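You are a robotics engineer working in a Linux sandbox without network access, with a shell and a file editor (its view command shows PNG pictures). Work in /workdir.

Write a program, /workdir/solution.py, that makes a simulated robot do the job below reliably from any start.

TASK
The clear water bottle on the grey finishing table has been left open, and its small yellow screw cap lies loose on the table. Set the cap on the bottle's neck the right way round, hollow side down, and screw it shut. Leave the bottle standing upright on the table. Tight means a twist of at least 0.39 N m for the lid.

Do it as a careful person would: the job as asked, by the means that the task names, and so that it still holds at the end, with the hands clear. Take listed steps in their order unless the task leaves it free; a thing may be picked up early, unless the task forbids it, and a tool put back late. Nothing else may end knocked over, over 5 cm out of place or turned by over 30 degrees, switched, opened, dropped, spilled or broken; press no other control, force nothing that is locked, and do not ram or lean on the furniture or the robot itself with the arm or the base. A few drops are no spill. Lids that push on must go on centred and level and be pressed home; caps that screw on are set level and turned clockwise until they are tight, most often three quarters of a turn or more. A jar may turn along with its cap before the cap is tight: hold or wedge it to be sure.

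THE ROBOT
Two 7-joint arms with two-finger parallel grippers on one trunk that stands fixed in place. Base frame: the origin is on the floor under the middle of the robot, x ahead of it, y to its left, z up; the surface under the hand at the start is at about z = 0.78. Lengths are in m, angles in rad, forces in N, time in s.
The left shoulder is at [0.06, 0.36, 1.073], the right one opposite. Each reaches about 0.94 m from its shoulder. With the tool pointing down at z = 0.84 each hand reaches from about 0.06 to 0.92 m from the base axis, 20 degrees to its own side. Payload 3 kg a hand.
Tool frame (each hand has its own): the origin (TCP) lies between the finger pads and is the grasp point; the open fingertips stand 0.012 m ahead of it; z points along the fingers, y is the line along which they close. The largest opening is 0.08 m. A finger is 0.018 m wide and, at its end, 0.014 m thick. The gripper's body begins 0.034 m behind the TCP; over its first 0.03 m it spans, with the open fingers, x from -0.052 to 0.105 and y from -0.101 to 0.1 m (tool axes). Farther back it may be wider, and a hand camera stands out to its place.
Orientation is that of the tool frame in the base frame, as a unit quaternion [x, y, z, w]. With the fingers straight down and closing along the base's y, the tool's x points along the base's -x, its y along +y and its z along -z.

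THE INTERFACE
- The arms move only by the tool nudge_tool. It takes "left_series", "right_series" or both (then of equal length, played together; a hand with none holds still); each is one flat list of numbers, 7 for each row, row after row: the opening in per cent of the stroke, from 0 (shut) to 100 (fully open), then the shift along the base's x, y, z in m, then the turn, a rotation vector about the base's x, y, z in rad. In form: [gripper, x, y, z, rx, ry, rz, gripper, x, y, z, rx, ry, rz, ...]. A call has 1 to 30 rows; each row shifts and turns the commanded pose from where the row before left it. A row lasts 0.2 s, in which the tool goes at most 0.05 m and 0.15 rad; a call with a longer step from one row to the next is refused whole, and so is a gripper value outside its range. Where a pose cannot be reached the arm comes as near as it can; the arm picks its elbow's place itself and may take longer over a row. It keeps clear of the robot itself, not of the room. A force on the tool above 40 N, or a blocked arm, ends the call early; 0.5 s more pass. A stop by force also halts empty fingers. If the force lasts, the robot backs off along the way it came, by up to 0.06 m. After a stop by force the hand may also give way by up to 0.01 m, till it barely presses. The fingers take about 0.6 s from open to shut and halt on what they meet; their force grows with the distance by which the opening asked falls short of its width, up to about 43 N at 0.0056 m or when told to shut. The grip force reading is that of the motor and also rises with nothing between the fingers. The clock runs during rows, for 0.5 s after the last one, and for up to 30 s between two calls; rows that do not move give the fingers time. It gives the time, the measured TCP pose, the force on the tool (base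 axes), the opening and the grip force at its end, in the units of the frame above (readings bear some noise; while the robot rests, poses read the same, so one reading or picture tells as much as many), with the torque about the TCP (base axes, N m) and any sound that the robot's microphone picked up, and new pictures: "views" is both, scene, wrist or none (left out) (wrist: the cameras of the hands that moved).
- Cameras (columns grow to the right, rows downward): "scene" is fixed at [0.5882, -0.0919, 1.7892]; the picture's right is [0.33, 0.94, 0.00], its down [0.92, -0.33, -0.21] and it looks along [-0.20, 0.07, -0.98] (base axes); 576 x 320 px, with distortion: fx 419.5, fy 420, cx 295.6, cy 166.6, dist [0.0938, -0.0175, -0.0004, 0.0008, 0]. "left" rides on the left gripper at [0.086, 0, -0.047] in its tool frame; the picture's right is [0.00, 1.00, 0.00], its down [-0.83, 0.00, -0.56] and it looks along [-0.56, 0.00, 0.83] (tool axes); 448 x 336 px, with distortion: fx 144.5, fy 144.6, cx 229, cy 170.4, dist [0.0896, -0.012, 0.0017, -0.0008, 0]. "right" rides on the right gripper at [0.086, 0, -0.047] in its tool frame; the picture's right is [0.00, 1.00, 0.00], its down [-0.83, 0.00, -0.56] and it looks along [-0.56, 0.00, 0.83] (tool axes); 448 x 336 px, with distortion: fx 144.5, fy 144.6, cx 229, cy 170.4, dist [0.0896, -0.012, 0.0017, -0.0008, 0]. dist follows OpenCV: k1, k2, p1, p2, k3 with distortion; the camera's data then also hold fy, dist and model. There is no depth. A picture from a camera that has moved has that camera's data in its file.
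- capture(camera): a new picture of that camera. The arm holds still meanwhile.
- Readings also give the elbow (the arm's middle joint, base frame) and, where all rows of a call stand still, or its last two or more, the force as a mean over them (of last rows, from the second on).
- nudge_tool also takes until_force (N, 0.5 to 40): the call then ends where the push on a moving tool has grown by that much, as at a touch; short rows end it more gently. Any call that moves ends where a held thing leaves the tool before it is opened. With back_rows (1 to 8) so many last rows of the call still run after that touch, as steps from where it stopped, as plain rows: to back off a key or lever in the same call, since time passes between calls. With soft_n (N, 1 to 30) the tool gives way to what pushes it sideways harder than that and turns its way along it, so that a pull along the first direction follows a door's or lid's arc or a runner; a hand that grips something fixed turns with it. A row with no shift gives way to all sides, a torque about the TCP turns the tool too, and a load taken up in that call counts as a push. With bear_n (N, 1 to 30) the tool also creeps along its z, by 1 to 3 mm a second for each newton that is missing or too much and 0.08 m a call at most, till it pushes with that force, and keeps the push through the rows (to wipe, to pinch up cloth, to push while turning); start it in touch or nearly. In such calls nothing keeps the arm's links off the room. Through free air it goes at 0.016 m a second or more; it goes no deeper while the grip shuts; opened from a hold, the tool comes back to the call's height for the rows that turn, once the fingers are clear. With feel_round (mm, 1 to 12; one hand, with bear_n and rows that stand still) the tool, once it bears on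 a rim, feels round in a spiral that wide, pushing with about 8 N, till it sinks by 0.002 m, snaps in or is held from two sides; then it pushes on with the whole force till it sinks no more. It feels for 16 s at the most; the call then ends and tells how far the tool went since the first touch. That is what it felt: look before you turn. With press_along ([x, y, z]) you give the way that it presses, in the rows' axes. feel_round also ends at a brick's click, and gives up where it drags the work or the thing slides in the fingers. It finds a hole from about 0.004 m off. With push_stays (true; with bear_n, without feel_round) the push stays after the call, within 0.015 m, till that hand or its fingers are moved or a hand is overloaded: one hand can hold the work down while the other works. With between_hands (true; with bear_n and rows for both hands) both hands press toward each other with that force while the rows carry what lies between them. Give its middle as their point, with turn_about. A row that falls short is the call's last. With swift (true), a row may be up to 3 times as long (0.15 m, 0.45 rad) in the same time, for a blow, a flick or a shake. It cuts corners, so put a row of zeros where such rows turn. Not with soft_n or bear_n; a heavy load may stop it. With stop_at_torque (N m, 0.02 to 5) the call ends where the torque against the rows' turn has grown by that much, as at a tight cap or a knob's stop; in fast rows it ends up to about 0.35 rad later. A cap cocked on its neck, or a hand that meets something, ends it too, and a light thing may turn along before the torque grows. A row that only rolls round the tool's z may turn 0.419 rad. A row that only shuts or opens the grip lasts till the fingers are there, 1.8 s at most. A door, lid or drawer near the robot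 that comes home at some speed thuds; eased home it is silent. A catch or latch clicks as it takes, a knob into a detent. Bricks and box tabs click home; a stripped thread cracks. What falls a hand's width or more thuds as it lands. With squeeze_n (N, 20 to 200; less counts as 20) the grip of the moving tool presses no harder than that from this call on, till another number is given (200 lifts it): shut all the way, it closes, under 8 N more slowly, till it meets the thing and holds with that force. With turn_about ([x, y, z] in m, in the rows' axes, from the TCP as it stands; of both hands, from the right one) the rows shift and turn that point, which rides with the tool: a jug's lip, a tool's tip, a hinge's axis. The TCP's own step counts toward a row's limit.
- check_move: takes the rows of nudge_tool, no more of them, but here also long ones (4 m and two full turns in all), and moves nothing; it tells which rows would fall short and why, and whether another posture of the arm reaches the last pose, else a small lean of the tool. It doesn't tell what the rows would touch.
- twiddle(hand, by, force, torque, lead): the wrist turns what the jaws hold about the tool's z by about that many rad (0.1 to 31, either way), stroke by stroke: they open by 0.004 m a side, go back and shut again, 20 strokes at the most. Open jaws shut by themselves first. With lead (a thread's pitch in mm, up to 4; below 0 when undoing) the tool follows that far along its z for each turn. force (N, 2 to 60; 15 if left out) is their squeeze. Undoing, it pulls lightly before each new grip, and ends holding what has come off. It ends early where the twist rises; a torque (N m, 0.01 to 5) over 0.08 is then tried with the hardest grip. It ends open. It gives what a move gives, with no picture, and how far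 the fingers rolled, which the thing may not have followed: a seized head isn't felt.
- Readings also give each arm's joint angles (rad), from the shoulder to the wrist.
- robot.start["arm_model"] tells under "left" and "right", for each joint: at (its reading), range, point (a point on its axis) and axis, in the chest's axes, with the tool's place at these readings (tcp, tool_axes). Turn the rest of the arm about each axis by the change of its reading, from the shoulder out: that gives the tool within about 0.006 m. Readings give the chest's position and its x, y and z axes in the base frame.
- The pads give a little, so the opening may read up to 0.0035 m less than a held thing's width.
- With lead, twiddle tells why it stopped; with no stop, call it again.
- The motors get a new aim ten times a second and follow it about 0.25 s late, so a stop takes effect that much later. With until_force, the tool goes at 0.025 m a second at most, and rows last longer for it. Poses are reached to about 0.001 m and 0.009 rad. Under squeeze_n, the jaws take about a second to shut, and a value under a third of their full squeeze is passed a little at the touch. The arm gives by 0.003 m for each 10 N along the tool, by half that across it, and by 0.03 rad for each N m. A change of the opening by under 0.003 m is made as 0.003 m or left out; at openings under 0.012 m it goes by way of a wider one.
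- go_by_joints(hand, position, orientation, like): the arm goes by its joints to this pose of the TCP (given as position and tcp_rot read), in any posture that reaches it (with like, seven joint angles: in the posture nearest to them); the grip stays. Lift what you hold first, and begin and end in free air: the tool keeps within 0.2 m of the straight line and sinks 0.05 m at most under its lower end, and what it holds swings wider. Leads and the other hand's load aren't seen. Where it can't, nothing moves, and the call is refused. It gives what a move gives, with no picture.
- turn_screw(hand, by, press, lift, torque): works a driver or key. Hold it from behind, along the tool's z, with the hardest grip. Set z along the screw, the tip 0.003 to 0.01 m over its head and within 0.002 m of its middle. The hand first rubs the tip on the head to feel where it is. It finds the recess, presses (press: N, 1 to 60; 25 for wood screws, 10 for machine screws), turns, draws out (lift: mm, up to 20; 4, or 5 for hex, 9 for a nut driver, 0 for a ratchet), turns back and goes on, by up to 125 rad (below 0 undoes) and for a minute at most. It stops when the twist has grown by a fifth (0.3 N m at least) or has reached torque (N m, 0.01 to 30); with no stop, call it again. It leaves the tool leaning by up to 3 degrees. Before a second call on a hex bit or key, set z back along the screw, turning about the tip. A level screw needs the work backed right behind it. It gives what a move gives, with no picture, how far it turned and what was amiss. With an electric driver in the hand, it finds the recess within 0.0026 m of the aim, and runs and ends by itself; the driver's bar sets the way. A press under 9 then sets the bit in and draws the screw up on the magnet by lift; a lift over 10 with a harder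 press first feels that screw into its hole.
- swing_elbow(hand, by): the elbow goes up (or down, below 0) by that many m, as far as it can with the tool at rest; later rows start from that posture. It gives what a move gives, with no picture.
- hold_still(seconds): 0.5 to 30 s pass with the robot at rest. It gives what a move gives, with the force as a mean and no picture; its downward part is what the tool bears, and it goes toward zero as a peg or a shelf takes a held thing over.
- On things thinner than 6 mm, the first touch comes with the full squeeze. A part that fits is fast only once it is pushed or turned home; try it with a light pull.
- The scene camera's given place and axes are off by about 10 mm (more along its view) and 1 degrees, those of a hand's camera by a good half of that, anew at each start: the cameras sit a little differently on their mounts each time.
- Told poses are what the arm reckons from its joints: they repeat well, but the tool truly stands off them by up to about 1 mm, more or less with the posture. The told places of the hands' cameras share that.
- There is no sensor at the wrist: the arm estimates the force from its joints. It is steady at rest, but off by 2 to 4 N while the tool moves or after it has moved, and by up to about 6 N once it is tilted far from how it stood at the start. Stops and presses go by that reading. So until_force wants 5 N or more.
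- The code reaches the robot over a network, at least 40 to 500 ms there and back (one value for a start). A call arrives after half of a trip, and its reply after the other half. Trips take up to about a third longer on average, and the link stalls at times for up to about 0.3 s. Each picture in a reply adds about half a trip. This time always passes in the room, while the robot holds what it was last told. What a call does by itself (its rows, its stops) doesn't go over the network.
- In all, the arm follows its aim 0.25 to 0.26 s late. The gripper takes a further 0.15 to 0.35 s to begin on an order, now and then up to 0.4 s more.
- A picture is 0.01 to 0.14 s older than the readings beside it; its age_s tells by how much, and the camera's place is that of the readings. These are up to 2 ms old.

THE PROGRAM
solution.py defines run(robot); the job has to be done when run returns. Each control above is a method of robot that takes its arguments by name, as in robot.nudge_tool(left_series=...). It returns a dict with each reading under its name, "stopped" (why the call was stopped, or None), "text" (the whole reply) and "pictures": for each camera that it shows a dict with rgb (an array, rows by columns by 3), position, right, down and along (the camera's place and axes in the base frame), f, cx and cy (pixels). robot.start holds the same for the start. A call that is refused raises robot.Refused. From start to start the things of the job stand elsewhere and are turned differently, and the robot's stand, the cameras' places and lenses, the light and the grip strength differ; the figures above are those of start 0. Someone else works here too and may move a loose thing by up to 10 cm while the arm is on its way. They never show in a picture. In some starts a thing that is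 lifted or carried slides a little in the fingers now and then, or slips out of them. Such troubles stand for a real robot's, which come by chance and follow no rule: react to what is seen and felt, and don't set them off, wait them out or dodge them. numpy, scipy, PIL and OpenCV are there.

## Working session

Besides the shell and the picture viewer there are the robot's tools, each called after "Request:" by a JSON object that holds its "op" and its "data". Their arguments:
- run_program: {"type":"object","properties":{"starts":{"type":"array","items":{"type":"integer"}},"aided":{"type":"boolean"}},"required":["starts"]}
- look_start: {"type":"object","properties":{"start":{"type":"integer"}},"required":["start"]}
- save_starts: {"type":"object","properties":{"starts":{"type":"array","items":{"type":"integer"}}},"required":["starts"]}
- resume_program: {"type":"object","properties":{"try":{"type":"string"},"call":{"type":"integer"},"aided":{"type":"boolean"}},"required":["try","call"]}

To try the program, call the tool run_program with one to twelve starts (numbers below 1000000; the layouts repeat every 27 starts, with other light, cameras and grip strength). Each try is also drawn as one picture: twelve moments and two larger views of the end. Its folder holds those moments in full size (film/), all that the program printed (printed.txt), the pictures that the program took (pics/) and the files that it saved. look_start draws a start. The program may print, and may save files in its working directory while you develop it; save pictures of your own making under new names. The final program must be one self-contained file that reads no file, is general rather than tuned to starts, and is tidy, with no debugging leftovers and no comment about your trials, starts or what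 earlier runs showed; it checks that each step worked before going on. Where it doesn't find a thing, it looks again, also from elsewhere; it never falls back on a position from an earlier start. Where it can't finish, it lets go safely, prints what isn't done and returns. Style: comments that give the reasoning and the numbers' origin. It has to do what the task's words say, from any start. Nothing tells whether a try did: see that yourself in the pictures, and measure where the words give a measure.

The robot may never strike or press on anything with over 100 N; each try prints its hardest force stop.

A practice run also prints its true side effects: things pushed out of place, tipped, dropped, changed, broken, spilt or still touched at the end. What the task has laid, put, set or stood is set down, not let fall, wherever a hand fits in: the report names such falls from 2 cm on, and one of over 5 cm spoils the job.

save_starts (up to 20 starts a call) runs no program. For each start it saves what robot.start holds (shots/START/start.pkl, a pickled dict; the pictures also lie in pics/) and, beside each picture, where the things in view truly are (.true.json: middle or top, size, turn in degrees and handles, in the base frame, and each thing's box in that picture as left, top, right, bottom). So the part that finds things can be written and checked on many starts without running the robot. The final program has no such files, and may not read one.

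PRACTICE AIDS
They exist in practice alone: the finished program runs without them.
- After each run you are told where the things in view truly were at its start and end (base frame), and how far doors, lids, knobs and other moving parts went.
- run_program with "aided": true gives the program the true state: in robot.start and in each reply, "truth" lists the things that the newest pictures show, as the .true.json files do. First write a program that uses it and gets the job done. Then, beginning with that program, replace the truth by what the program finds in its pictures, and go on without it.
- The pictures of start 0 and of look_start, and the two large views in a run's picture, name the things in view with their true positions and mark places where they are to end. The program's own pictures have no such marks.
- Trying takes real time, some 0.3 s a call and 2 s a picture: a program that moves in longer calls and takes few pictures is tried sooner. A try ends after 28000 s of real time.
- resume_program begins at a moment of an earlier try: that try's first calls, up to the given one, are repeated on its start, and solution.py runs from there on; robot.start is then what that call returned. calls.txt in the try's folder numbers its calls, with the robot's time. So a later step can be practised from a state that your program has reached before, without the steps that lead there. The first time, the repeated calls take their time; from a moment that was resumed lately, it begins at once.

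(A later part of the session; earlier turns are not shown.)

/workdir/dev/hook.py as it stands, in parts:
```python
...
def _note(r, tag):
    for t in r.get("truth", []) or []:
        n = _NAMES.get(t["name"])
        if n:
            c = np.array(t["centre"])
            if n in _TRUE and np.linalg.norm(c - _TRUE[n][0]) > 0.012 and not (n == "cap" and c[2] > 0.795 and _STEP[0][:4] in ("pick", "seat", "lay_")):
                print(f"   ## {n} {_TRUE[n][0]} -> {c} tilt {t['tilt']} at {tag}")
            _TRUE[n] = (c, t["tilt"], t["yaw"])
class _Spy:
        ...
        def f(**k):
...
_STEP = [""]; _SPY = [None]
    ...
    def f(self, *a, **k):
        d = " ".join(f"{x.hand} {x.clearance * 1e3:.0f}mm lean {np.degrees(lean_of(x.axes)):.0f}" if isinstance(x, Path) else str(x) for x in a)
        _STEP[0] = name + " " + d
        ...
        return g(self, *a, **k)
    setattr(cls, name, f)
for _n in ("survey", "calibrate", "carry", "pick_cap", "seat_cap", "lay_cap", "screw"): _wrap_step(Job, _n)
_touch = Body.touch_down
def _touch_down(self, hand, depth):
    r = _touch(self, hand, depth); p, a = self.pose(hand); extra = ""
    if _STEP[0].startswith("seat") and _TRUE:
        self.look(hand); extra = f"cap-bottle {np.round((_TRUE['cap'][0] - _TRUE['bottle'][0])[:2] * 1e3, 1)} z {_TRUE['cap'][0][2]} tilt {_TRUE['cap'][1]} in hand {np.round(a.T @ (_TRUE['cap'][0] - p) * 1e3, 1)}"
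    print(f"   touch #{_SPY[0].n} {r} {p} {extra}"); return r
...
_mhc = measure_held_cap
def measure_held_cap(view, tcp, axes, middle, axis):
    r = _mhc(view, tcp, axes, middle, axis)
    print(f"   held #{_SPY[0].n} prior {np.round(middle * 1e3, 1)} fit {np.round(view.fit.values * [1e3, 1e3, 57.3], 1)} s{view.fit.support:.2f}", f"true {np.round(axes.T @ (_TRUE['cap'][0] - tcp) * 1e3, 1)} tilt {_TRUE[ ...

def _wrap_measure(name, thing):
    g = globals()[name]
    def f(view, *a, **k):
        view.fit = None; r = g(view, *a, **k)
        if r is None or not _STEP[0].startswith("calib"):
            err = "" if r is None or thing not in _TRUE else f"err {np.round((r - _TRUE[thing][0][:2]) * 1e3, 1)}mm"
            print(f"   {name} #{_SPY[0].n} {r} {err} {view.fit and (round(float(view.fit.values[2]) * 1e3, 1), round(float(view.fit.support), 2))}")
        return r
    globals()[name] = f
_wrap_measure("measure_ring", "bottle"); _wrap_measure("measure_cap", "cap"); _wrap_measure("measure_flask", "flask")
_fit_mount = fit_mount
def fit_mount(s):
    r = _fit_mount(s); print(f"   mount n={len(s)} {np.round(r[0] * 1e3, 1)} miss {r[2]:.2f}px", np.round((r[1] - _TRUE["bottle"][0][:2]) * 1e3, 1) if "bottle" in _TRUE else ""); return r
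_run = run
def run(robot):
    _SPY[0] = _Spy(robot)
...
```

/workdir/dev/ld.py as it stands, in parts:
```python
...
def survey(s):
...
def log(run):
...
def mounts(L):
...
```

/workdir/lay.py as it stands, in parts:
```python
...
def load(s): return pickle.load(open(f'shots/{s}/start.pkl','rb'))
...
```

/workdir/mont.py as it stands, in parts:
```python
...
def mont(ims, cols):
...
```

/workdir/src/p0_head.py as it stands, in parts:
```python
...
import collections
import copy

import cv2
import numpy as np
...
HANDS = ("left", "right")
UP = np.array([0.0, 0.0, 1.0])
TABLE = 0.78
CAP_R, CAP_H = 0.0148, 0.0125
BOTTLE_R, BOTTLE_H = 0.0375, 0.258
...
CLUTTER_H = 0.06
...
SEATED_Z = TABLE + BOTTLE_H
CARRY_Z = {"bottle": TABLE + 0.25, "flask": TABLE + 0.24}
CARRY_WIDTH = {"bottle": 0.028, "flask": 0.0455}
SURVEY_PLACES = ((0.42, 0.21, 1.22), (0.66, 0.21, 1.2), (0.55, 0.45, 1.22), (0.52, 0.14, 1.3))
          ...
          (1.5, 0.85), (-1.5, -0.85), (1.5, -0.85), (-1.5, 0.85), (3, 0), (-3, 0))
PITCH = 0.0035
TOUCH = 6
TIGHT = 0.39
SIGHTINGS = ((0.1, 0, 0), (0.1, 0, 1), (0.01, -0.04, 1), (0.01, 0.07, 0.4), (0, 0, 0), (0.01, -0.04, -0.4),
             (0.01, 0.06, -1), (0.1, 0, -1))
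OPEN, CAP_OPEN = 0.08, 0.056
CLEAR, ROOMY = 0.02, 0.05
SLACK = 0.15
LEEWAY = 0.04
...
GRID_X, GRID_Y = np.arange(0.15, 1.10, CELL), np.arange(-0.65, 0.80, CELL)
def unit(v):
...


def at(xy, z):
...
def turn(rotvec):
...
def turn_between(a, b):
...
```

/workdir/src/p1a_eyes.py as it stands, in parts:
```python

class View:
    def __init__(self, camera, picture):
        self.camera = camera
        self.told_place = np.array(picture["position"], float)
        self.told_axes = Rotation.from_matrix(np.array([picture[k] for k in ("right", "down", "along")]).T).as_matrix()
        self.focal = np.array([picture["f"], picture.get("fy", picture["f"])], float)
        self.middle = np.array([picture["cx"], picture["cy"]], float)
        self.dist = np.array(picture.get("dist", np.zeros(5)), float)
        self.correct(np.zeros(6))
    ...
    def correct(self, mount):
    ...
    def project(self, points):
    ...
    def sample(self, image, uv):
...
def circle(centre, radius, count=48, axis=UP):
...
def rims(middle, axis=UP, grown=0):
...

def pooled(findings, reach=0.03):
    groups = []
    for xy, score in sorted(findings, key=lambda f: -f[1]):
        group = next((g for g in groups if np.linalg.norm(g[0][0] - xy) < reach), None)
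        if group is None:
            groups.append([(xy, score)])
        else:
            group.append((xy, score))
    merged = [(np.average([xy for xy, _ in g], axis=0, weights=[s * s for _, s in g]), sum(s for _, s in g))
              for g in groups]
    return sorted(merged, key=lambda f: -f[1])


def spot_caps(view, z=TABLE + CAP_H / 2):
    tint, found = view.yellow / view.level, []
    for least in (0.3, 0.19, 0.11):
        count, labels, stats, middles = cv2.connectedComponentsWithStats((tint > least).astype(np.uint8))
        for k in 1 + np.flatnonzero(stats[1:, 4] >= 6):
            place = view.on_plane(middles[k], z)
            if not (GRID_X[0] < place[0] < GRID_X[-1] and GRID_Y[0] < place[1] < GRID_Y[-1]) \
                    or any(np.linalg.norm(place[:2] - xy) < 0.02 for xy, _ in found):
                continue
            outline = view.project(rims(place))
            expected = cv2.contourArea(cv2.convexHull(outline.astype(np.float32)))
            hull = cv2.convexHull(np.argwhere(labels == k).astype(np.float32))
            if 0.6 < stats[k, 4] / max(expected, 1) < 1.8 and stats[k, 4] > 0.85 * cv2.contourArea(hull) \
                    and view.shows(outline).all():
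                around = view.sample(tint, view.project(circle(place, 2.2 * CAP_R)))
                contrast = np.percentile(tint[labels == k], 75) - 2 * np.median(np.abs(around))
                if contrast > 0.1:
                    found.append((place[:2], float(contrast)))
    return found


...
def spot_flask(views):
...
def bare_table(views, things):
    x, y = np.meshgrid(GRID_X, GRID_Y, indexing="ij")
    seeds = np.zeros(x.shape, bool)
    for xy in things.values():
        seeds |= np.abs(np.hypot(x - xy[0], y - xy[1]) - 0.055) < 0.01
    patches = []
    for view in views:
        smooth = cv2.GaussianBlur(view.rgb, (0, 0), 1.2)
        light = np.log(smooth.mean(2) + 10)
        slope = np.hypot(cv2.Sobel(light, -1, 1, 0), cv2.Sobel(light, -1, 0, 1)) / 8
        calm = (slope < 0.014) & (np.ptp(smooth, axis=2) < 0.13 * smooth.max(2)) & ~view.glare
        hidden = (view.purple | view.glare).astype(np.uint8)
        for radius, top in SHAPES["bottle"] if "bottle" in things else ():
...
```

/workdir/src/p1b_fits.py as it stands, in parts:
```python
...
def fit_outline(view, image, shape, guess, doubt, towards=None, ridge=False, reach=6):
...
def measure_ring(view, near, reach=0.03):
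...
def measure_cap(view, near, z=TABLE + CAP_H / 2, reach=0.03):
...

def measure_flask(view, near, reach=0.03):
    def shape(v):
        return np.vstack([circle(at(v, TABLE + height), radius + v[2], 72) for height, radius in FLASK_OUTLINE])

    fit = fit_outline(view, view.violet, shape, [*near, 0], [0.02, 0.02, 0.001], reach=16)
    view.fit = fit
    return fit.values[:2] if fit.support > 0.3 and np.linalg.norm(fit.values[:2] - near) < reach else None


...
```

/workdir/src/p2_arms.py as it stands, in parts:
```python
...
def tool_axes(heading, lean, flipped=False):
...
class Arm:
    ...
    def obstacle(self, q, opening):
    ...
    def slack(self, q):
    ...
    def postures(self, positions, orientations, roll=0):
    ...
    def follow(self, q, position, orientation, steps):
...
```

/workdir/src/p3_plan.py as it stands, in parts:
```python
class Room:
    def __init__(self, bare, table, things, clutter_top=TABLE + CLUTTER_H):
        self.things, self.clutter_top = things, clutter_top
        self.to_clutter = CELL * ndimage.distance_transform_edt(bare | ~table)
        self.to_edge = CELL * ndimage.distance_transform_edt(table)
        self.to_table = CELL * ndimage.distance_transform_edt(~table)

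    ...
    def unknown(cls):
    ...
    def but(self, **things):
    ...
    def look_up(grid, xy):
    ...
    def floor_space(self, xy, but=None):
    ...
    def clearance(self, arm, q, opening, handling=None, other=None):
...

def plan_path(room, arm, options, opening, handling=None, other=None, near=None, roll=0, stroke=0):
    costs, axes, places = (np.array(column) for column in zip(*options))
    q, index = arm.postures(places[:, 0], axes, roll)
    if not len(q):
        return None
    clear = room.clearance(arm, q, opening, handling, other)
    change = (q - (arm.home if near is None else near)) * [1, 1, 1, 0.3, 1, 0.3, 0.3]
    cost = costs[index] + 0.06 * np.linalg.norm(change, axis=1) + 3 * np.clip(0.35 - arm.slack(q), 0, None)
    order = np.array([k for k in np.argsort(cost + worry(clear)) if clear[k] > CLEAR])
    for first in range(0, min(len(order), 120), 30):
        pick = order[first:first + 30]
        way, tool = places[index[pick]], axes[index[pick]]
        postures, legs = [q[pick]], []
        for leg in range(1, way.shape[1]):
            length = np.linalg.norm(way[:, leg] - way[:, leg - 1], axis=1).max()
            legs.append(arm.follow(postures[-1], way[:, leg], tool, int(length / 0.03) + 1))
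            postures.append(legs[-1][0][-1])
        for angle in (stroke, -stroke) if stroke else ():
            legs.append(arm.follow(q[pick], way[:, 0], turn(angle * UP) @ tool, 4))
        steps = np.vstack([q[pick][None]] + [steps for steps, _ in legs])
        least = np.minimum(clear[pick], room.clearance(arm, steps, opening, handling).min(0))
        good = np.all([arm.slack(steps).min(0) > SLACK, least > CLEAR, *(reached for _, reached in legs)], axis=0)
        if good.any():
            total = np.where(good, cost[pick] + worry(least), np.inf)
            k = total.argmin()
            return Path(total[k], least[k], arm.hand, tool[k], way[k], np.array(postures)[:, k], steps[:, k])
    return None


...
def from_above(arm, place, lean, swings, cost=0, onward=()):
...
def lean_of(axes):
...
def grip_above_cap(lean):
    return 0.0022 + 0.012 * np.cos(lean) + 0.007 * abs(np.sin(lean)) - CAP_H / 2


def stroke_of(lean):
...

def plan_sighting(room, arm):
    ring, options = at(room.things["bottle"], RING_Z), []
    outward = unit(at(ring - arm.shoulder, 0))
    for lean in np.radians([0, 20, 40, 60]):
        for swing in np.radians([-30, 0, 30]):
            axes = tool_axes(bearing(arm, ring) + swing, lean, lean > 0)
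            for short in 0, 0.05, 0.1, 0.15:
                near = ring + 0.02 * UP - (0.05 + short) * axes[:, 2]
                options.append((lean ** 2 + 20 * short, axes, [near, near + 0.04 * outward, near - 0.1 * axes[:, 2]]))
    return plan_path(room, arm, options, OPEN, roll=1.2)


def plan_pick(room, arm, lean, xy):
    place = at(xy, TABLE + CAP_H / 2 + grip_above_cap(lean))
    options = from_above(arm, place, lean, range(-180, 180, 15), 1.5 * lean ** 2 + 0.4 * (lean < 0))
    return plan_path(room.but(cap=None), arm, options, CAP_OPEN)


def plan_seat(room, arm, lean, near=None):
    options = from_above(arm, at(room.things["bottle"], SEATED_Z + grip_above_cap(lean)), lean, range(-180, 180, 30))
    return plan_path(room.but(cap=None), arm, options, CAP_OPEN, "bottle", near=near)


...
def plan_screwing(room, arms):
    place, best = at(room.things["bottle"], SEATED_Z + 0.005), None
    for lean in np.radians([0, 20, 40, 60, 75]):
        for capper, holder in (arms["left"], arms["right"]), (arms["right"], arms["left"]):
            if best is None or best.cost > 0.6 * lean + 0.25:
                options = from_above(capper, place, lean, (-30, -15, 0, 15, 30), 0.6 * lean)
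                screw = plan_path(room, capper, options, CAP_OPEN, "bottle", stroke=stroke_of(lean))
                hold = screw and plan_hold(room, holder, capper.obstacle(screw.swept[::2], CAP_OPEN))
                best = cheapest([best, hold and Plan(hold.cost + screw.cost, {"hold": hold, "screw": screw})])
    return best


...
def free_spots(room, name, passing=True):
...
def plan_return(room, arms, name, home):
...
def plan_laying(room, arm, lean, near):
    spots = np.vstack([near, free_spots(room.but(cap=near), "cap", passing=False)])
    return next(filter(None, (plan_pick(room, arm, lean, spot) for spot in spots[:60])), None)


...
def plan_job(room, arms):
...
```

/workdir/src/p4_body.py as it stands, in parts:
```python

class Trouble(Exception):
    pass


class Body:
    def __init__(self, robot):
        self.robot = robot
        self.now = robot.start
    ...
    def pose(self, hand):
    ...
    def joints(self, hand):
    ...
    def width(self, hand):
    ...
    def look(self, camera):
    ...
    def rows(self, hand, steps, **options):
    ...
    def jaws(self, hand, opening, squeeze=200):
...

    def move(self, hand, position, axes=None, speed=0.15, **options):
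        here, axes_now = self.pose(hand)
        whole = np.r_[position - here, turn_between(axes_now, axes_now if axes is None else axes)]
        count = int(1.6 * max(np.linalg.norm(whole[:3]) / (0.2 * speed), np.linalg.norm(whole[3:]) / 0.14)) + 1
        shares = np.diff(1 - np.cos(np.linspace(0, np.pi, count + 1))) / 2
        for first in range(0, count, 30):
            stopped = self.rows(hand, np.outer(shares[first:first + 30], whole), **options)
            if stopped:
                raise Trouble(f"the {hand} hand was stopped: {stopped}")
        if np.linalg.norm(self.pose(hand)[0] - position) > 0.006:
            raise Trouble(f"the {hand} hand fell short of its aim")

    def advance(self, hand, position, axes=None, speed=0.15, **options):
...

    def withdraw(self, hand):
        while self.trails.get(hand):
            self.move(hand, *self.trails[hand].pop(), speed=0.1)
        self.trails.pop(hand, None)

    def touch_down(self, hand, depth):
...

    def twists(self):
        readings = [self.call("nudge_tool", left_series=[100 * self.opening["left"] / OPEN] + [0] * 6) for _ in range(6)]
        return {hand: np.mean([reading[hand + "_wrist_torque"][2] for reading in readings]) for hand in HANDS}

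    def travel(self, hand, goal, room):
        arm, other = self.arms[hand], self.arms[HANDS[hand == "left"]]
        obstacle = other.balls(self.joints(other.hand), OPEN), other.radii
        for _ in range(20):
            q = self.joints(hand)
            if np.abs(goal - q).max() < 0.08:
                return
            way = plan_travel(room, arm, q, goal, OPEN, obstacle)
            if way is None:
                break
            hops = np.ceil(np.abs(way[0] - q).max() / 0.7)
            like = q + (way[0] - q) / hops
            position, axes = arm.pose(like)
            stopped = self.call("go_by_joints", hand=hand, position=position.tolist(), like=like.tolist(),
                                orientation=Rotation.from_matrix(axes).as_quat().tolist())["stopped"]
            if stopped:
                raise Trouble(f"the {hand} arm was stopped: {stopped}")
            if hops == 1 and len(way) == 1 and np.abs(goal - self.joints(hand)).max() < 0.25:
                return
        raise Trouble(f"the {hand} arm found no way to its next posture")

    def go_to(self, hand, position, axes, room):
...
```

```bash
cd /workdir
cd dev && cat > t13.py <<'EOF'
from ld import *
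for run in sorted(glob.glob('../runs/01[13]_start*')):
    L=log(os.path.basename(run))['log']
    M={}
    for h in HANDS:
        P=[e for e in L if e['kind']=='pic' and e['step'].startswith('calibrate '+h)]
        if not P: continue
        b=P[0]['true']['bottle'][0][:2]; S=[(v,r) for v in (View(h,e['pic']) for e in P) for r in [measure_ring(v,b)] if r is not None]
        if len(S)>4: M[h]=fit_mount(S)[0]
    out=[]
    for e in L:
        if e['kind']=='pic' and e['step'][:4] in('pick','set_') and 'cap' in e['true']:
            v=View(e['cam'],e['pic']); v.correct(M[e['cam']]); c,tilt,_=e['true']['cap']
            if c[2]>.8: continue
            pts=np.vstack([circle(c+CAP_H/2*UP,r*CAP_R,int(40*r)) for r in (.2,.35,.5,.65,.8)])
            b=v.sample(v.rgb[...,:2].mean(2),v.project(pts))
            out.append('%s%.2f/%.2f'%('H' if tilt>90 else 'c',np.percentile(b,15)/np.percentile(b,80),np.linalg.norm(v.place-c)))
    print(run[-11:],out)
    if run.endswith('82'):
        for e in L:
            if e['kind']=='pic' and 204<e['n']<222:
                v=View(e['cam'],e['pic']); v.correct(M.get(e['cam'],np.zeros(6))); print(e['n'],e['cam'],spot_caps(v),e['true']['cap'])
        mont([e['pic']['rgb'] for e in L if e['kind']=='pic' and 204<e['n']<228 and e['cam']!='scene'],3).save('/tmp/m.png') if 0 else None
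        from PIL import Image
        ims=[e['pic']['rgb'] for e in L if e['kind']=='pic' and 204<e['n']<228 and e['cam']!='scene']; ims=(ims+[ims[0]*0])[:6]
        Image.fromarray(np.vstack([np.hstack(ims[:3]),np.hstack(ims[3:])]).astype(np.uint8)).save('/tmp/m.png')
EOF
python t13.py
```

```text
/011_start0 ['c0.96/0.16', 'c0.83/0.12']
011_start12 []
011_start17 []
/011_start8 ['c0.97/0.15', 'c0.88/0.10']
013_start81 ['c0.96/0.14', 'c0.88/0.10']
013_start82 ['c0.98/0.16', 'c0.77/0.11', 'c0.97/0.16', 'c0.79/0.11', 'H0.53/0.16', 'H0.52/0.16', 'H0.53/0.16', 'H0.51/0.16', 'H0.52/0.16']
205 scene [(array([0.632, 0.133]), 0.5795507431030273)] (array([0.646, 0.148, 0.787]), 179, -65.0)
208 left [(array([0.647, 0.147]), 0.3151128590106964), (array([ 1.011, -0.444]), 0.17372608184814453)] (array([0.646, 0.148, 0.787]), 179, -65.0)
211 right [(array([0.642, 0.147]), 0.37977665662765503)] (array([0.646, 0.148, 0.787]), 179, -65.0)
214 left [(array([0.647, 0.147]), 0.29937607049942017)] (array([0.646, 0.148, 0.787]), 179, -65.0)
217 right [(array([ 0.777, -0.063]), 0.1928565353155136)] (array([0.646, 0.148, 0.787]), 179, -65.0)
013_start83 ['c0.97/0.17', 'c0.83/0.12']
013_start84 ['c0.97/0.15', 'c0.71/0.10', 'H0.50/0.15', 'H0.48/0.10', 'H0.66/0.15', 'H0.67/0.10', 'c0.96/0.15', 'c0.83/0.10', 'H0.72/0.14', 'H0.67/0.10']
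013_start85 ['c0.98/0.15', 'c0.90/0.11']
013_start86 ['c0.95/0.16', 'c0.86/0.11']
```

View /tmp/m.png

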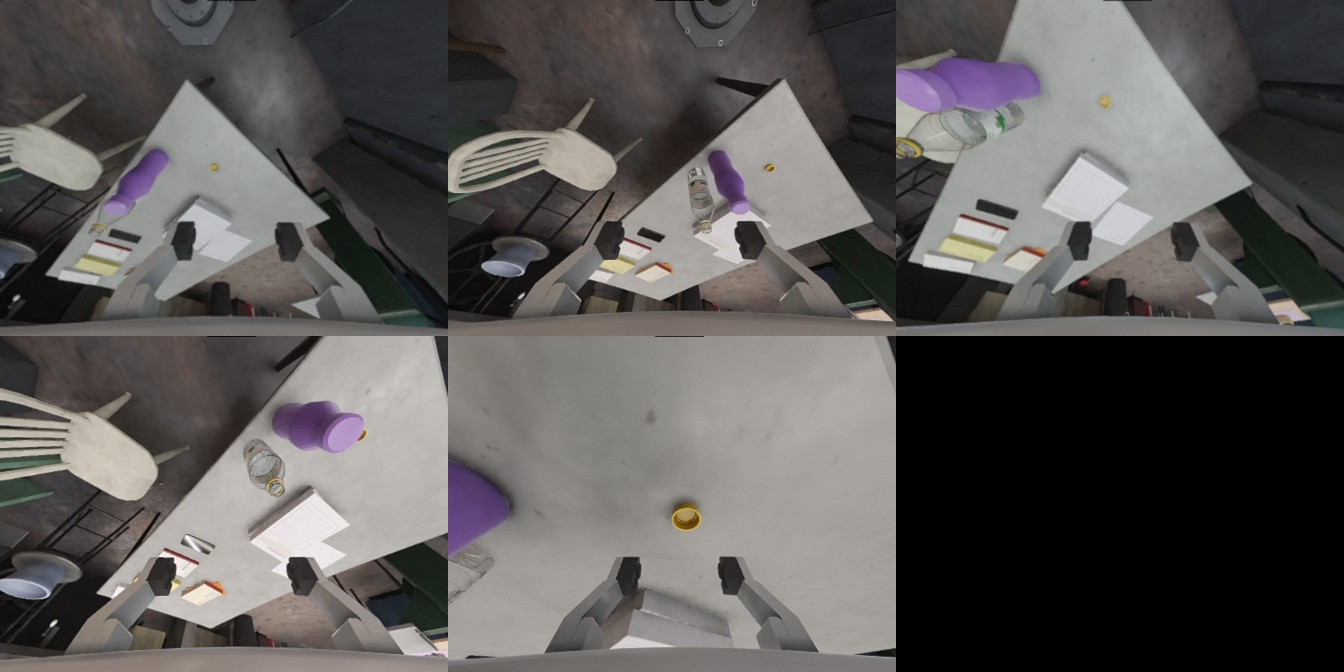

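```bash
cd /workdir && python - <<'EOF'
s=open('src/p1a_eyes.py').read()
a=s.index('def pooled('); b=s.index('def spot_caps(')
s=s[:a]+'''def pooled(views, spot):
    findings = [(xy, score * (0.3 if view.camera == "scene" else 1)) for view in views for xy, score in spot(view)]
    best = Found(None, 0)
    for here, _ in findings:
        places, scores = (np.array(a) for a in zip(*(f for f in findings if np.linalg.norm(f[0] - here) < 0.03)))
        middle = np.average(places, axis=0, weights=scores ** 2)
        score = np.sum(scores / (1 + np.sum((places - middle) ** 2, 1) / 0.015 ** 2))
        best = max(best, Found(middle, score), key=lambda found: found.score)
    return best


'''+s[b:]
s=s.replace('''class View:''','''Found = collections.namedtuple("Found", "xy score")


class View:''')
s=s.replace('''    for xy in things.values():
        seeds |=''','''    for xy in things.values():
        seeds |=''')
open('src/p1a_eyes.py','w').write(s)

s=open('src/p1b_fits.py').read()
a=s.index('def measure_held_cap('); b=s.index('def fit_mount(')
s=s[:a]+'''def measure_held_cap(view, tcp, axes, middle, axis):
    across = np.cross([0, 1, 0], axis)

    def shape(v):
        return rims(tcp + axes @ (middle + v[0] * across + v[1] * axis), axes @ turn([0, v[2], 0]) @ axis, v[3])

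    fit = fit_outline(view, view.yellow, shape, np.zeros(4), [0.002, 0.006, 0.15, 0.0005], reach=14)
    view.fit = fit
    return np.r_[fit.values[0] * across + fit.values[1] * axis, fit.values[2]] if fit.support > 0.5 else None


def hollow_side_up(view, middle):
    face = np.vstack([circle(middle + CAP_H / 2 * UP, k * 0.16 * CAP_R, 6 * k) for k in range(1, 6)])
    dark, light = np.percentile(view.sample(view.rgb[..., :2].mean(2), view.project(face)), [15, 80])
    return dark < 0.85 * light


'''+s[b:]
s=s.replace('''def measure_flask(view, near, reach=0.03):
    def shape(v):''','''def measure_flask(view, near, reach=0.03):
    def shape(v):''')
open('src/p1b_fits.py','w').write(s)

s=open('src/p3_plan.py').read()
s=s.replace('''        self.things, self.clutter_top = things, clutter_top
''','''        self.things, self.clutter_top, self.under_cap = things, clutter_top, under_cap
''').replace('''things, clutter_top=TABLE + CLUTTER_H):''','''things, clutter_top=TABLE + CLUTTER_H, under_cap=TABLE):''')
s=s.replace('''near=None, roll=0, stroke=0):''','''near=None, roll=0, turned=lambda axes: ()):''')
s=s.replace('''        for angle in (stroke, -stroke) if stroke else ():
            legs.append(arm.follow(q[pick], way[:, 0], turn(angle * UP) @ tool, 4))
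''','''        legs += [arm.follow(q[pick], way[:, 0], aim, 4) for aim in turned(tool)]
''')
s=s.replace('''return 0.0022 + 0.012 * np.cos(lean)''','''return 0.012 * np.cos(lean)''')
s=s.replace('''def plan_sighting(''','''def tilt_of(lean):
    return turn([0, -0.25 if lean > 0.1 else 0.25, 0])


def plan_sighting(''')
s=s.replace('''def plan_pick(room, arm, lean, xy):
    place = at(xy, TABLE + CAP_H / 2 + grip_above_cap(lean))
    options = from_above(arm, place, lean, range(-180, 180, 15), 1.5 * lean ** 2 + 0.4 * (lean < 0))
    return plan_path(room.but(cap=None), arm, options, CAP_OPEN)
''','''def plan_pick(room, arm, lean, xy):
    place, room = at(xy, room.under_cap + CAP_H / 2 + grip_above_cap(lean)), room.but(cap=None)
    if room.under_cap > TABLE:
        room.clutter_top = room.under_cap - 0.015
    options = from_above(arm, place, lean, range(-180, 180, 15), 1.5 * lean ** 2 + 0.4 * (lean < 0))
    return plan_path(room, arm, options, CAP_OPEN)
''')
s=s.replace('''    return plan_path(room.but(cap=None), arm, options, CAP_OPEN, "bottle", near=near)
''','''    return plan_path(room.but(cap=None), arm, options, CAP_OPEN, "bottle", near=near,
                     turned=lambda axes: [axes @ tilt_of(lean)])


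def plan_turning(room, giver, taker, lean):
    spots = np.stack(np.meshgrid(GRID_X[::25], GRID_Y[::25]), -1).reshape(-1, 2)
    spread = np.minimum(np.minimum(room.look_up(room.to_edge, spots), room.floor_space(spots)), 0.13)
    for spot in spots[np.argsort(0.3 * np.linalg.norm(spots - [0.55, 0], axis=1) - spread)[:6]]:
        for z, swing in itertools.product((TABLE + 0.22, TABLE + 0.38), (0, 0.5, -0.5)):
            cap, level = at(spot, z), tool_axes(swing - giver.side * np.pi / 2, np.pi / 2)
            tcp = cap - grip_above_cap(lean) * level[:, 2]
            rolled = [level @ turn([0, 0, roll]) @ turn([0, lean, 0]) for roll in np.arange(8) * np.pi / 4]
            give = plan_path(room, giver, [(0, axes, [tcp, tcp - 0.06 * axes[:, 2]]) for axes in rolled], CAP_OPEN)
            if give:
                facing = give.axes @ turn([0, np.pi - lean, 0])
                options = [(0, facing @ turn([0, 0, roll]), [cap, cap + 0.1 * level[:, 2]]) for roll in (1.571, -1.571)]
                arm = [part[:giver.hand_from] for part in giver.obstacle(give.postures[0], CAP_OPEN)]
                take = plan_path(room, taker, options, CAP_OPEN, other=arm)
                if take and give.cost + take.cost < 1.5:
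                    return give, take
    return None
''')
s=s.replace('''                screw = plan_path(room, capper, options, CAP_OPEN, "bottle", stroke=stroke_of(lean))
''','''                screw = plan_path(room, capper, options, CAP_OPEN, "bottle",
                                  turned=lambda axes: [turn(way * stroke_of(lean) * UP) @ axes for way in (1, -1)])
''')
s=s.replace('''    spots = np.vstack([near, free_spots(room.but(cap=near), "cap", passing=False)])
    return next(filter(None, (plan_pick(room, arm, lean, spot) for spot in spots[:60])), None)
''','''    room = room.but(cap=near)
    room.under_cap = TABLE
    spots = free_spots(room, "cap", passing=False)
    spots = spots[np.minimum(room.floor_space(spots, "cap"), room.look_up(room.to_edge, spots)) > 0.06]
    return next(filter(None, (plan_pick(room, arm, lean, spot) for spot in spots[::2])), None)
''')
open('src/p3_plan.py','w').write(s)

s=open('src/p0_head.py').read()
s=s.replace('import copy\n','import copy\nimport itertools\n')
a=s.index('PROBES'); b=s.index('PITCH')
s=s[:a]+s[b:]
open('src/p0_head.py','w').write(s)

s=open('src/p4_body.py').read()
s=s.replace('''    def withdraw(self, hand):
        while self.trails.get(hand):
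            self.move(hand, *self.trails[hand].pop(), speed=0.1)
        self.trails.pop(hand, None)
''','''    def withdraw(self, hand, keep=0):
        while len(self.trails.get(hand, ())) > keep:
            self.move(hand, *self.trails[hand].pop())
        if not keep:
            self.trails.pop(hand, None)
''')
a=s.index('    def twists('); b=s.index('    def travel(')
s=s[:a]+s[b:]
s=s.replace('''class Trouble(Exception):
    pass
''','''class Trouble(Exception):
    pass


class Shifted(Trouble):
    pass
''')
s=s.replace('speed=0.15','speed=0.2')
open('src/p4_body.py','w').write(s)
EOF
cat > src/p5_job.py <<'EOF'


Held = collections.namedtuple("Held", "hand lean origin middle axis hollow_up looked", defaults=[False, None])


class Job:
    def __init__(self, robot):
        self.body = Body(robot)
        self.room = Room.unknown()
        self.views = []
        self.carried = {"bottle": np.zeros(2), "flask": np.zeros(2)}
        self.held = None
        self.capped = self.tight = False
        self.turned = 0.0

    def let_go(self, hand):
        if self.body.opening[hand] == 0 and not (self.held and self.held.hand == hand):
            self.body.jaws(hand, np.clip(self.body.width(hand) + 0.025, CAP_OPEN, OPEN))

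    def park(self, hand):
        side = self.body.arms[hand].side
        self.let_go(hand)
        self.body.withdraw(hand)
        self.body.go_to(hand, np.array([0.42, 0.38 * side, 1.25]), tool_axes(-0.7 * side, 0), self.room)

    def stand_clear(self):
        if self.held and self.body.width(self.held.hand) < CAP_H - 0.004:
            self.held = None
        for hand in list(reversed(self.body.trails)):
            if self.held and self.held.hand == hand:
                self.body.withdraw(hand)
            else:
                self.park(hand)
        for hand in HANDS:
            self.let_go(hand)

    def enter(self, path, opening=None):
        other = HANDS[path.hand == "left"]
        if other not in self.body.trails:
            self.park(other)
        if opening:
            self.body.jaws(path.hand, opening)
        self.body.travel(path.hand, path.postures[-1], self.room)

    def survey(self):
        body = self.body
        self.views = [body.look("scene")]
        for count, (x, y, z) in enumerate(SURVEY_PLACES):
            for hand in HANDS:
                body.go_to(hand, np.array([x, y * body.arms[hand].side, z]), tool_axes(0, 0), Room.unknown())
                self.views.append(body.look(hand))
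            missing = self.read_views() if count else True
            if not missing or missing == ["flask"] and count == len(SURVEY_PLACES) - 1:
                return
        raise Trouble(f"the {missing[0]} is nowhere to be seen")

    def read_views(self):
        for view in self.views:
            view.correct(self.body.mounts.get(view.camera, np.zeros(6)))
        things, under = {"bottle": pooled(self.views, spot_rings).xy}, TABLE
        if not self.held:
            neck = SEATED_Z - CAP_H / 2
            caps = {z: pooled(self.views, lambda view: spot_caps(view, z + CAP_H / 2))
                    for z in (TABLE, TABLE + CLUTTER_H, neck)}
            under = max(caps, key=lambda z: caps[z].score * (1.2 if z == TABLE else 1))
            self.capped = under == neck
            things["bottle" if self.capped else "cap"] = caps[under].xy
        if not self.capped:
            self.tight, self.turned = False, 0.0
        things["flask"] = spot_flask(self.views)
        found = {name: xy for name, xy in things.items() if xy is not None}
        standing = {name: xy for name, xy in found.items() if name != "cap" or under == TABLE}
        self.room = Room(*bare_table(self.views[1:], standing), found, under_cap=under)
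        return [name for name in things if name not in found]

    def calibrate(self, path):
        body, hand, arm = self.body, path.hand, self.body.arms[path.hand]
        self.enter(path, OPEN)
        ring, sightings = self.room.things["bottle"], []
        for back, aside, roll in SIGHTINGS:
            axes = path.axes @ turn([0, 0, roll])
            position = path.places[0] - axes @ [aside, 0, back]
            steps, reached = arm.follow(body.joints(hand)[None], position, axes, 8)
            if reached.all() and arm.slack(steps).min() > SLACK and self.room.clearance(arm, steps, OPEN).min() > CLEAR:
                body.move(hand, position, axes)
                view = body.look(hand)
                found = measure_ring(view, ring)
                if found is not None:
                    sightings.append((view, found))
        if len(sightings) < 5:
            raise Trouble(f"the {hand} camera saw the bottle's ring too seldom")
        mount, ring, miss = fit_mount(sightings)
        if miss > 1:
            raise Trouble(f"the {hand} camera's sightings of the ring disagree")
        body.mounts[hand] = mount
        self.read_views()
        self.room = self.room.but(bottle=ring)

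    def sight(self, hand, name):
        view, near = self.body.look(hand), self.room.things[name]
        for reach in 0.03, 0.13:
            if name == "flask":
                found = measure_flask(view, near, reach)
            elif name == "cap":
                found = measure_cap(view, near, self.room.under_cap + CAP_H / 2, reach)
            else:
                found = measure_cap(view, near, SEATED_Z, reach) if self.capped else measure_ring(view, near, reach)
            if found is not None:
                self.room = self.room.but(**{name: found})
                return view
        raise Trouble(f"the {name} is not where it was")

    def approach(self, path, name, opening=None):
        self.enter(path, opening)
        self.body.advance(path.hand, path.places[-2], path.axes)
        view = self.sight(path.hand, name)
        if np.linalg.norm(self.room.things[name] - path.places[-4, :2]) > 0.012:
            raise Shifted(f"the {name} is elsewhere than planned")
        return view

    def grip(self, hand, name, width, squeeze=200):
        if abs(self.body.jaws(hand, 0, squeeze) - width) > 0.004:
            raise Trouble(f"the {name} is not between the fingers")

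    def carry(self, name, path):
        body, hand = self.body, path.hand
        self.approach(path, name, OPEN)
        origin = at(self.room.things[name], CARRY_Z[name])
        body.advance(hand, origin + 0.03 * UP, path.axes)
        body.advance(hand, origin, path.axes, speed=0.05, until_force=2 * TOUCH)
        self.grip(hand, name, CARRY_WIDTH[name])
        try:
            body.move(hand, origin + 0.017 * UP, speed=0.03)
            body.move(hand, path.places[0] + 0.017 * UP, path.axes, speed=0.07)
        finally:
            body.touch_down(hand, 0.024)
            here = body.pose(hand)[0]
            self.carried[name] = self.carried[name] + (here - origin)[:2]
            self.room = self.room.but(**{name: here[:2]})
            body.trails[hand] = [(at(here, path.places[1, 2]), path.axes)]
        self.let_go(hand)
        body.withdraw(hand)
        self.sight(hand, name)

    def take_in_hand(self, held):
        looked = measure_held_cap(self.body.look(held.hand), *self.body.pose(held.hand), held.middle, held.axis)
        self.held = held._replace(looked=looked)

    def check_hold(self):
        held = self.held
        self.take_in_hand(held)
        if self.held.looked is None or held.looked is None:
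            self.held = held._replace(looked=None)
            raise Shifted("the cap cannot be made out between the fingers")
        slide, self.held = self.held.looked - held.looked, held
        if np.linalg.norm(slide[:3]) > 0.002 or abs(slide[3]) > 0.1:
            return held.middle + slide[:3], turn([0, -slide[3], 0])
        return held.middle, np.eye(3)

    def pick_cap(self, path):
        body, hand, lean = self.body, path.hand, lean_of(path.axes)
        view = self.approach(path, "cap", CAP_OPEN)
        xy = self.room.things["cap"]
        hollow_up = hollow_side_up(view, at(xy, self.room.under_cap + CAP_H / 2))
        body.advance(hand, at(xy, path.places[1, 2]), path.axes)
        body.advance(hand, at(xy, path.places[0, 2] + 0.008), path.axes, speed=0.05, until_force=2 * TOUCH)
        if not body.touch_down(hand, 0.016) or body.pose(hand)[0][2] > path.places[0, 2] + 0.005:
            raise Trouble("the fingertips did not meet the surface beside the cap")
        self.grip(hand, "cap", 2 * CAP_R, squeeze=25)
        tcp, axes = body.pose(hand)
        middle = axes.T @ (at(xy, tcp[2] - grip_above_cap(lean)) - tcp) * [1, 0, 1]
        self.take_in_hand(Held(hand, lean, xy, middle, axes.T @ UP, hollow_up))
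        self.room = self.room.but(cap=None)
        body.withdraw(hand)

    def turn_over(self, give, take):
        body, held = self.body, self.held
        self.enter(give)
        body.advance(give.hand, give.places[0], give.axes)
        self.enter(take, 0.044)
        middle, _ = self.check_hold()
        tcp, axes = body.pose(give.hand)
        deep = np.array([0, 0, 0.002])
        place = tcp + axes @ middle - take.axes @ deep
        body.advance(take.hand, place - 0.03 * take.axes[:, 2], take.axes)
        body.move(take.hand, place, take.axes, speed=0.05, until_force=2 * TOUCH)
        self.grip(take.hand, "cap", 2 * CAP_R, squeeze=25)
        self.held = Held(take.hand, 0.0, held.origin, deep, -UP)
        self.let_go(give.hand)
        body.withdraw(give.hand)
        self.take_in_hand(self.held)
        body.withdraw(take.hand)

    def seat_cap(self, path):
        body, hand = self.body, path.hand
        self.approach(path, "bottle")
        for _ in range(4):
            middle, righting = self.check_hold()
            seated = self.slip_on(hand, path.axes @ righting, middle)
            if seated:
                self.held, self.capped = None, True
                self.let_go(hand)
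            body.withdraw(hand, keep=1)
            self.sight(hand, "bottle")
            if seated:
                return body.withdraw(hand)
        self.held = self.held._replace(looked=None)
        raise Shifted("the cap does not sink onto the neck")

    def slip_on(self, hand, axes, middle):
        body, tilted = self.body, axes @ tilt_of(self.held.lean)
        levelling = turn_between(tilted, axes)
        low = unit(np.cross(UP, levelling))
        above = at(self.room.things["bottle"], SEATED_Z + 0.022) + 0.004 * low - tilted @ middle
        body.advance(hand, above, tilted)
        body.advance(hand, above, tilted)
        if not body.touch_down(hand, 0.028):
            raise Trouble("the cap did not meet the neck")
        body.rows(hand, [[0, 0, 0.0005, 0, 0, 0]] + [[*(-0.0015 * low), 0, 0, 0]] * 4)
        low_edge = tilted @ middle + CAP_R * low - 0.005 * UP
        body.rows(hand, [[0, 0, 0, *(levelling / 5)]] * 5, turn_about=low_edge.tolist(), until_force=TOUCH)
        touched = body.touch_down(hand, 0.012)
        tcp, axes = body.pose(hand)
        return touched and abs((tcp + axes @ middle)[2] - SEATED_Z) < 0.0035

    def lay_cap(self, path):
        body, hand = self.body, path.hand
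        self.enter(path)
        body.advance(hand, path.places[2], path.axes)
        body.advance(hand, path.places[1], path.axes, speed=0.05)
        body.advance(hand, path.places[1], path.axes)
        if not body.touch_down(hand, 0.028):
            raise Trouble("the cap did not meet the table")
        self.held = None
        self.room = self.room.but(cap=path.places[0, :2])
        self.room.under_cap = TABLE
        self.let_go(hand)
        body.withdraw(hand)

    def screw(self, hold, path):
        body, hand, half = self.body, path.hand, stroke_of(lean_of(path.axes))
        self.enter(hold, OPEN)
        body.advance(hold.hand, hold.places[1], hold.axes)
        self.approach(path, "bottle", CAP_OPEN)
        shift = at(self.room.things["bottle"] - path.places[0, :2], 0)
        body.move(hold.hand, hold.places[1] + shift, hold.axes)
        body.advance(hold.hand, hold.places[0] + shift, hold.axes, speed=0.05)
        self.grip(hold.hand, "bottle", 2 * BOTTLE_R - 0.003)
        self.sight(hand, "bottle")
        place = at(self.room.things["bottle"], path.places[0, 2])
        body.advance(hand, place + 0.02 * UP, path.axes)
        body.advance(hand, place, path.axes, speed=0.05, until_force=2 * TOUCH)
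        snug = False
        for _ in range(int(8 / half) + 4):
            body.move(hand, place - min(self.turned, 1.5 * np.pi) * LEAD * UP, turn(half * UP) @ path.axes)
            self.grip(hand, "cap", 2 * CAP_R)
            before = body.pose(hand)[1]
            if snug:
                self.tight, snug = self.tighten(hand, hold.hand), False
            else:
                row = [0, 0, -0.08 * LEAD, 0, 0, -0.08]
                snug = bool(body.rows(hand, [row] * int(2 * half / 0.08), stop_at_torque=0.9 * TIGHT))
            self.turned -= turn_between(before, body.pose(hand)[1])[2]
            print("   stroke", round(np.degrees(self.turned)), snug, self.tight)
            self.let_go(hand)
            if self.tight:
                body.withdraw(hand, keep=1)
                self.let_go(hold.hand)
                self.sight(hand, "bottle")
                return self.stand_clear()
        raise Trouble("the cap does not become tight")

    def tighten(self, hand, holder):
        def twist_after(angle):
            self.body.rows(hand, [[0, 0, 0, 0, 0, -angle]])
            return (self.body.now[hand + "_wrist_torque"][2] - self.body.now[holder + "_wrist_torque"][2]) / 2

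        unloaded, twists = np.mean([twist_after(0) for _ in range(4)]), []
        for _ in range(14):
            twists.append(twist_after(0.05) - unloaded)
            if len(twists) > 3 and np.mean(twists[-3:]) > 1.6 * TIGHT:
                break
        print("   twists", np.round(twists, 2))
        return np.mean(twists[-4:]) > 1.15 * TIGHT

    def displaced(self):
        return [name for name, shift in self.carried.items() if np.linalg.norm(shift) > LEEWAY]

    def undone(self):
        cap = [] if self.tight else ["the cap is not screwed tight" if self.capped else "the cap is not on the bottle"]
        return cap + [f"the {name} is not back in its place" for name in self.displaced()]

    def go_on_with_cap(self):
        body, room, held = self.body, self.room, self.held
        arm, other = body.arms[held.hand], body.arms[HANDS[held.hand == "left"]]
        if held.looked is not None and held.hollow_up:
            paths = plan_turning(room, arm, other, held.lean)
            if paths:
                return self.turn_over(*paths)
        elif held.looked is not None:
            path = plan_seat(room, arm, held.lean, body.joints(held.hand))
            if path:
                return self.seat_cap(path)
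        path = plan_laying(room, arm, held.lean, held.origin)
        if path is None:
            raise Trouble("there is no room to lay the cap down")
        return self.lay_cap(path)

    def put_back(self):
        for name in self.displaced():
            if name in self.room.things:
                path = plan_return(self.room, self.body.arms, name, self.room.things[name] - self.carried[name])
                if path:
                    return self.carry(name, path)
        raise Trouble("no clear way was found to put things back")

    def next_step(self):
        body, room = self.body, self.room
        if self.held:
            return self.go_on_with_cap()
        if self.tight:
            return self.put_back()
        for hand in HANDS:
            sighting = hand not in body.mounts and not self.capped and plan_sighting(room, body.arms[hand])
            if sighting:
                return self.calibrate(sighting)
        plan = plan_job(room, body.arms)
        if plan is None:
            raise Trouble("no clear way to do the job was found")
        for name in "flask", "bottle":
            if name in plan.paths:
                return self.carry(name, plan.paths[name])
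        if "pick" in plan.paths:
            return self.pick_cap(plan.paths["pick"])
        return self.screw(plan.paths["hold"], plan.paths["screw"])

    def work(self):
        surveyed, troubles = False, collections.Counter()
        for _ in range(60):
            try:
                self.stand_clear()
                if not surveyed:
                    self.survey()
                    surveyed = True
                if not self.undone():
                    break
                self.next_step()
            except Trouble as trouble:
                print(f"Trouble: {trouble}.")
                surveyed = surveyed and isinstance(trouble, Shifted)
                troubles[str(trouble)] += 1
                if troubles[str(trouble)] > 4:
                    break
        for hand in HANDS:
            self.park(hand)
        print(f"Not done: {'; '.join(self.undone())}." if self.undone() else "Done: the bottle is screwed shut.")


def run(robot):
    Job(robot).work()
EOF
python - <<'EOF'
s=open('/workdir/src/p0_head.py').read()
s=s.replace('PITCH = 0.0035','LEAD = 0.0035 / (2 * np.pi)')
open('/workdir/src/p0_head.py','w').write(s)
s=open('/workdir/src/p1b_fits.py').read()
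s=s.replace('''    fit = fit_outline(view, view.violet, shape, [*near, 0], [0.02, 0.02, 0.001], reach=16)
''','''    rough = near if reach < 0.05 else spot_flask([view])
    if rough is None:
        return None
    fit = fit_outline(view, view.violet, shape, [*rough, 0], [0.02, 0.02, 0.001], reach=16)
''')
open('/workdir/src/p1b_fits.py','w').write(s)
s=open('/workdir/dev/hook.py').read()
s=s.replace('"lay_cap", "screw")','"lay_cap", "turn_over", "screw")')
s=s.replace('''fit {np.round(view.fit.values * [1e3, 1e3, 57.3], 1)} s{view.fit.support:.2f}"''','''fit {np.round(view.fit.values * [1e3, 1e3, 57.3, 1e3], 1)} {r is not None and np.round((middle + r[:3]) * 1e3, 1)} s{view.fit.support:.2f}"''')
s=s.replace('''_STEP[0][:4] in ("pick", "seat", "lay_")''','''_JOB[0].held''')
s=s.replace('''_run = run
''','''_init = Job.__init__; _JOB = [None]
def _ji(self, robot): _JOB[0] = self; _init(self, robot)
Job.__init__ = _ji
_run = run
''')
s=s.replace('''    if _STEP[0].startswith("seat") and _TRUE:
        self.look(hand); extra''','''    if _STEP[0].startswith("pick"): extra = f"model {(p[2] - grip_above_cap(lean_of(a)) - CAP_H / 2) * 1e3:.1f}"
    if _STEP[0].startswith("seat") and _TRUE and depth < .02:
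        extra''')
s=s.replace('''f"true {np.round(axes.T''','''f"true {np.round(axes.T''')
open('/workdir/dev/hook.py','w').write(s)
EOF
./mk.sh; cd dev; cat > t14.py <<'EOF'
from ld import *
import time
RM=pickle.load(open('rooms.pkl','rb'))
for s,d in list(RM.items())[::3]:
    room=Room(d['bare'],d['table'],d['th']).but(cap=None); A={h:Arm(h,d['start']) for h in HANDS}
    for g,t in (HANDS,HANDS[::-1]):
        line='%2d %s '%(s,g[0])
        for lean in (0,25,55,-15):
            t0=time.time(); p=plan_turning(room,A[g],A[t],np.radians(lean))
            if p:
                a,b=A[g].obstacle(p[0].postures[0],.0307),A[t].obstacle(p[1].postures[0],.044)
                D=np.linalg.norm(a[0][:,None]-b[0],axis=-1)-a[1][:,None]-b[1]
                line+='| %s c%.1f gap %.0f/%.0f '%(np.round(p[1].places[0],2),p[0].cost+p[1].cost,D[:-4].min()*1e3,D[:,:-4].min()*1e3)
            else: line+='| none '
            line+='%.1fs '%(time.time()-t0)
        print(line,flush=True)
EOF
python t14.py
```

```text
1326 solution.py
 0 l | [0.4  0.05 1.16] c0.2 gap 32/30 0.1s | [0.4  0.05 1.16] c0.3 gap 22/32 0.1s | [0.4  0.05 1.16] c0.3 gap 6/31 0.1s | [0.4  0.05 1.16] c0.3 gap 27/32 0.1s 
 0 r | [0.4  0.05 1.16] c0.2 gap 32/30 0.0s | [0.4  0.05 1.16] c0.3 gap 22/32 0.1s | [0.4  0.05 1.  ] c0.4 gap 6/31 0.0s | [0.4  0.05 1.16] c0.2 gap 27/32 0.1s 
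 3 l | [0.6  0.   1.16] c0.7 gap 32/30 0.0s | [0.6  0.   1.16] c0.2 gap 22/32 0.0s | [0.6  0.   1.16] c0.6 gap 6/31 0.0s | [0.6  0.   1.16] c0.6 gap 27/31 0.0s 
 3 r | [0.6  0.   1.16] c1.4 gap 32/30 0.0s | [0.6  0.   1.16] c0.3 gap 22/32 0.0s | [0.6  0.   1.16] c0.3 gap 6/31 0.0s | [0.6  0.   1.16] c1.4 gap 27/31 0.0s 
 6 l | [0.7 0.2 1. ] c0.7 gap 32/30 0.0s | [0.7 0.2 1. ] c0.5 gap 22/32 0.0s | [0.7 0.2 1. ] c0.4 gap 6/31 0.0s | [0.7 0.2 1. ] c0.5 gap 27/31 0.0s 
 6 r | [0.7 0.2 1. ] c0.6 gap 32/30 0.0s | [0.7  0.2  1.16] c0.6 gap 22/32 0.1s | [0.7  0.2  1.16] c0.6 gap 6/31 0.1s | [0.7  0.2  1.16] c0.3 gap 27/31 0.1s 
 9 l | [ 0.65 -0.1   1.16] c1.1 gap 32/30 0.0s | [ 0.65 -0.1   1.16] c0.2 gap 22/32 0.0s | [ 0.65 -0.1   1.16] c1.0 gap 6/31 0.0s | [ 0.65 -0.1   1.16] c0.2 gap 27/31 0.1s 
 9 r | [ 0.65 -0.1   1.16] c0.4 gap 32/30 0.0s | [ 0.65 -0.1   1.16] c0.2 gap 22/32 0.0s | [ 0.65 -0.1   1.16] c0.2 gap 6/31 0.1s | [ 0.65 -0.1   1.16] c0.2 gap 27/31 0.1s 
12 l | [0.75 0.1  1.16] c0.5 gap 32/30 0.0s | [0.75 0.1  1.16] c0.3 gap 22/32 0.0s | [0.75 0.1  1.  ] c0.6 gap 6/31 0.0s | [0.75 0.1  1.16] c0.3 gap 27/31 0.1s 
12 r | [0.75 0.1  1.16] c0.3 gap 32/30 0.0s | [0.75 0.1  1.16] c0.2 gap 22/32 0.0s | [0.75 0.1  1.16] c0.2 gap 6/31 0.0s | [0.75 0.1  1.16] c0.2 gap 27/31 0.0s 
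15 l | [0.4 0.  1. ] c0.3 gap 32/30 0.0s | [0.4 0.  1. ] c0.3 gap 22/32 0.0s | [0.4 0.  1. ] c0.2 gap 6/31 0.0s | [0.4 0.  1. ] c0.3 gap 27/31 0.0s 
15 r | [0.4 0.  1. ] c0.3 gap 32/30 0.0s | [0.4 0.  1. ] c0.3 gap 22/32 0.0s | [0.4 0.  1. ] c0.3 gap 6/31 0.0s | [0.4 0.  1. ] c0.3 gap 27/32 0.0s 
18 l | [ 0.5  -0.05  1.  ] c0.2 gap 32/30 0.0s | [ 0.5  -0.05  1.  ] c0.4 gap 22/32 0.0s | [ 0.5  -0.05  1.  ] c0.2 gap 6/31 0.0s | [ 0.5  -0.05  1.  ] c0.2 gap 27/32 0.0s 
18 r | [ 0.5  -0.05  1.  ] c0.2 gap 32/30 0.0s | [ 0.5  -0.05  1.  ] c0.2 gap 22/32 0.0s | [ 0.5  -0.05  1.  ] c0.2 gap 6/31 0.0s | [ 0.5  -0.05  1.  ] c0.3 gap 27/32 0.0s 
21 l | [ 0.55 -0.1   1.  ] c0.3 gap 32/30 0.0s | [ 0.55 -0.1   1.  ] c0.2 gap 22/32 0.0s | [ 0.55 -0.1   1.  ] c0.2 gap 6/31 0.0s | [ 0.55 -0.1   1.  ] c0.3 gap 27/32 0.0s 
21 r | [ 0.55 -0.1   1.  ] c0.2 gap 32/30 0.0s | [ 0.55 -0.1   1.  ] c0.2 gap 22/32 0.0s | [ 0.55 -0.1   1.  ] c0.2 gap 6/31 0.0s | [ 0.55 -0.1   1.  ] c0.2 gap 27/31 0.0s 
24 l | [0.65 0.05 1.16] c1.1 gap 32/30 0.0s | [0.65 0.05 1.16] c0.2 gap 22/32 0.0s | [0.65 0.05 1.16] c0.9 gap 6/31 0.0s | [0.65 0.05 1.16] c0.9 gap 27/31 0.0s 
24 r | [0.65 0.05 1.16] c0.3 gap 32/30 0.0s | [0.65 0.05 1.16] c0.5 gap 22/32 0.1s | [0.65 0.05 1.16] c0.4 gap 6/31 0.1s | [0.65 0.05 1.16] c0.5 gap 27/31 0.1s 
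```

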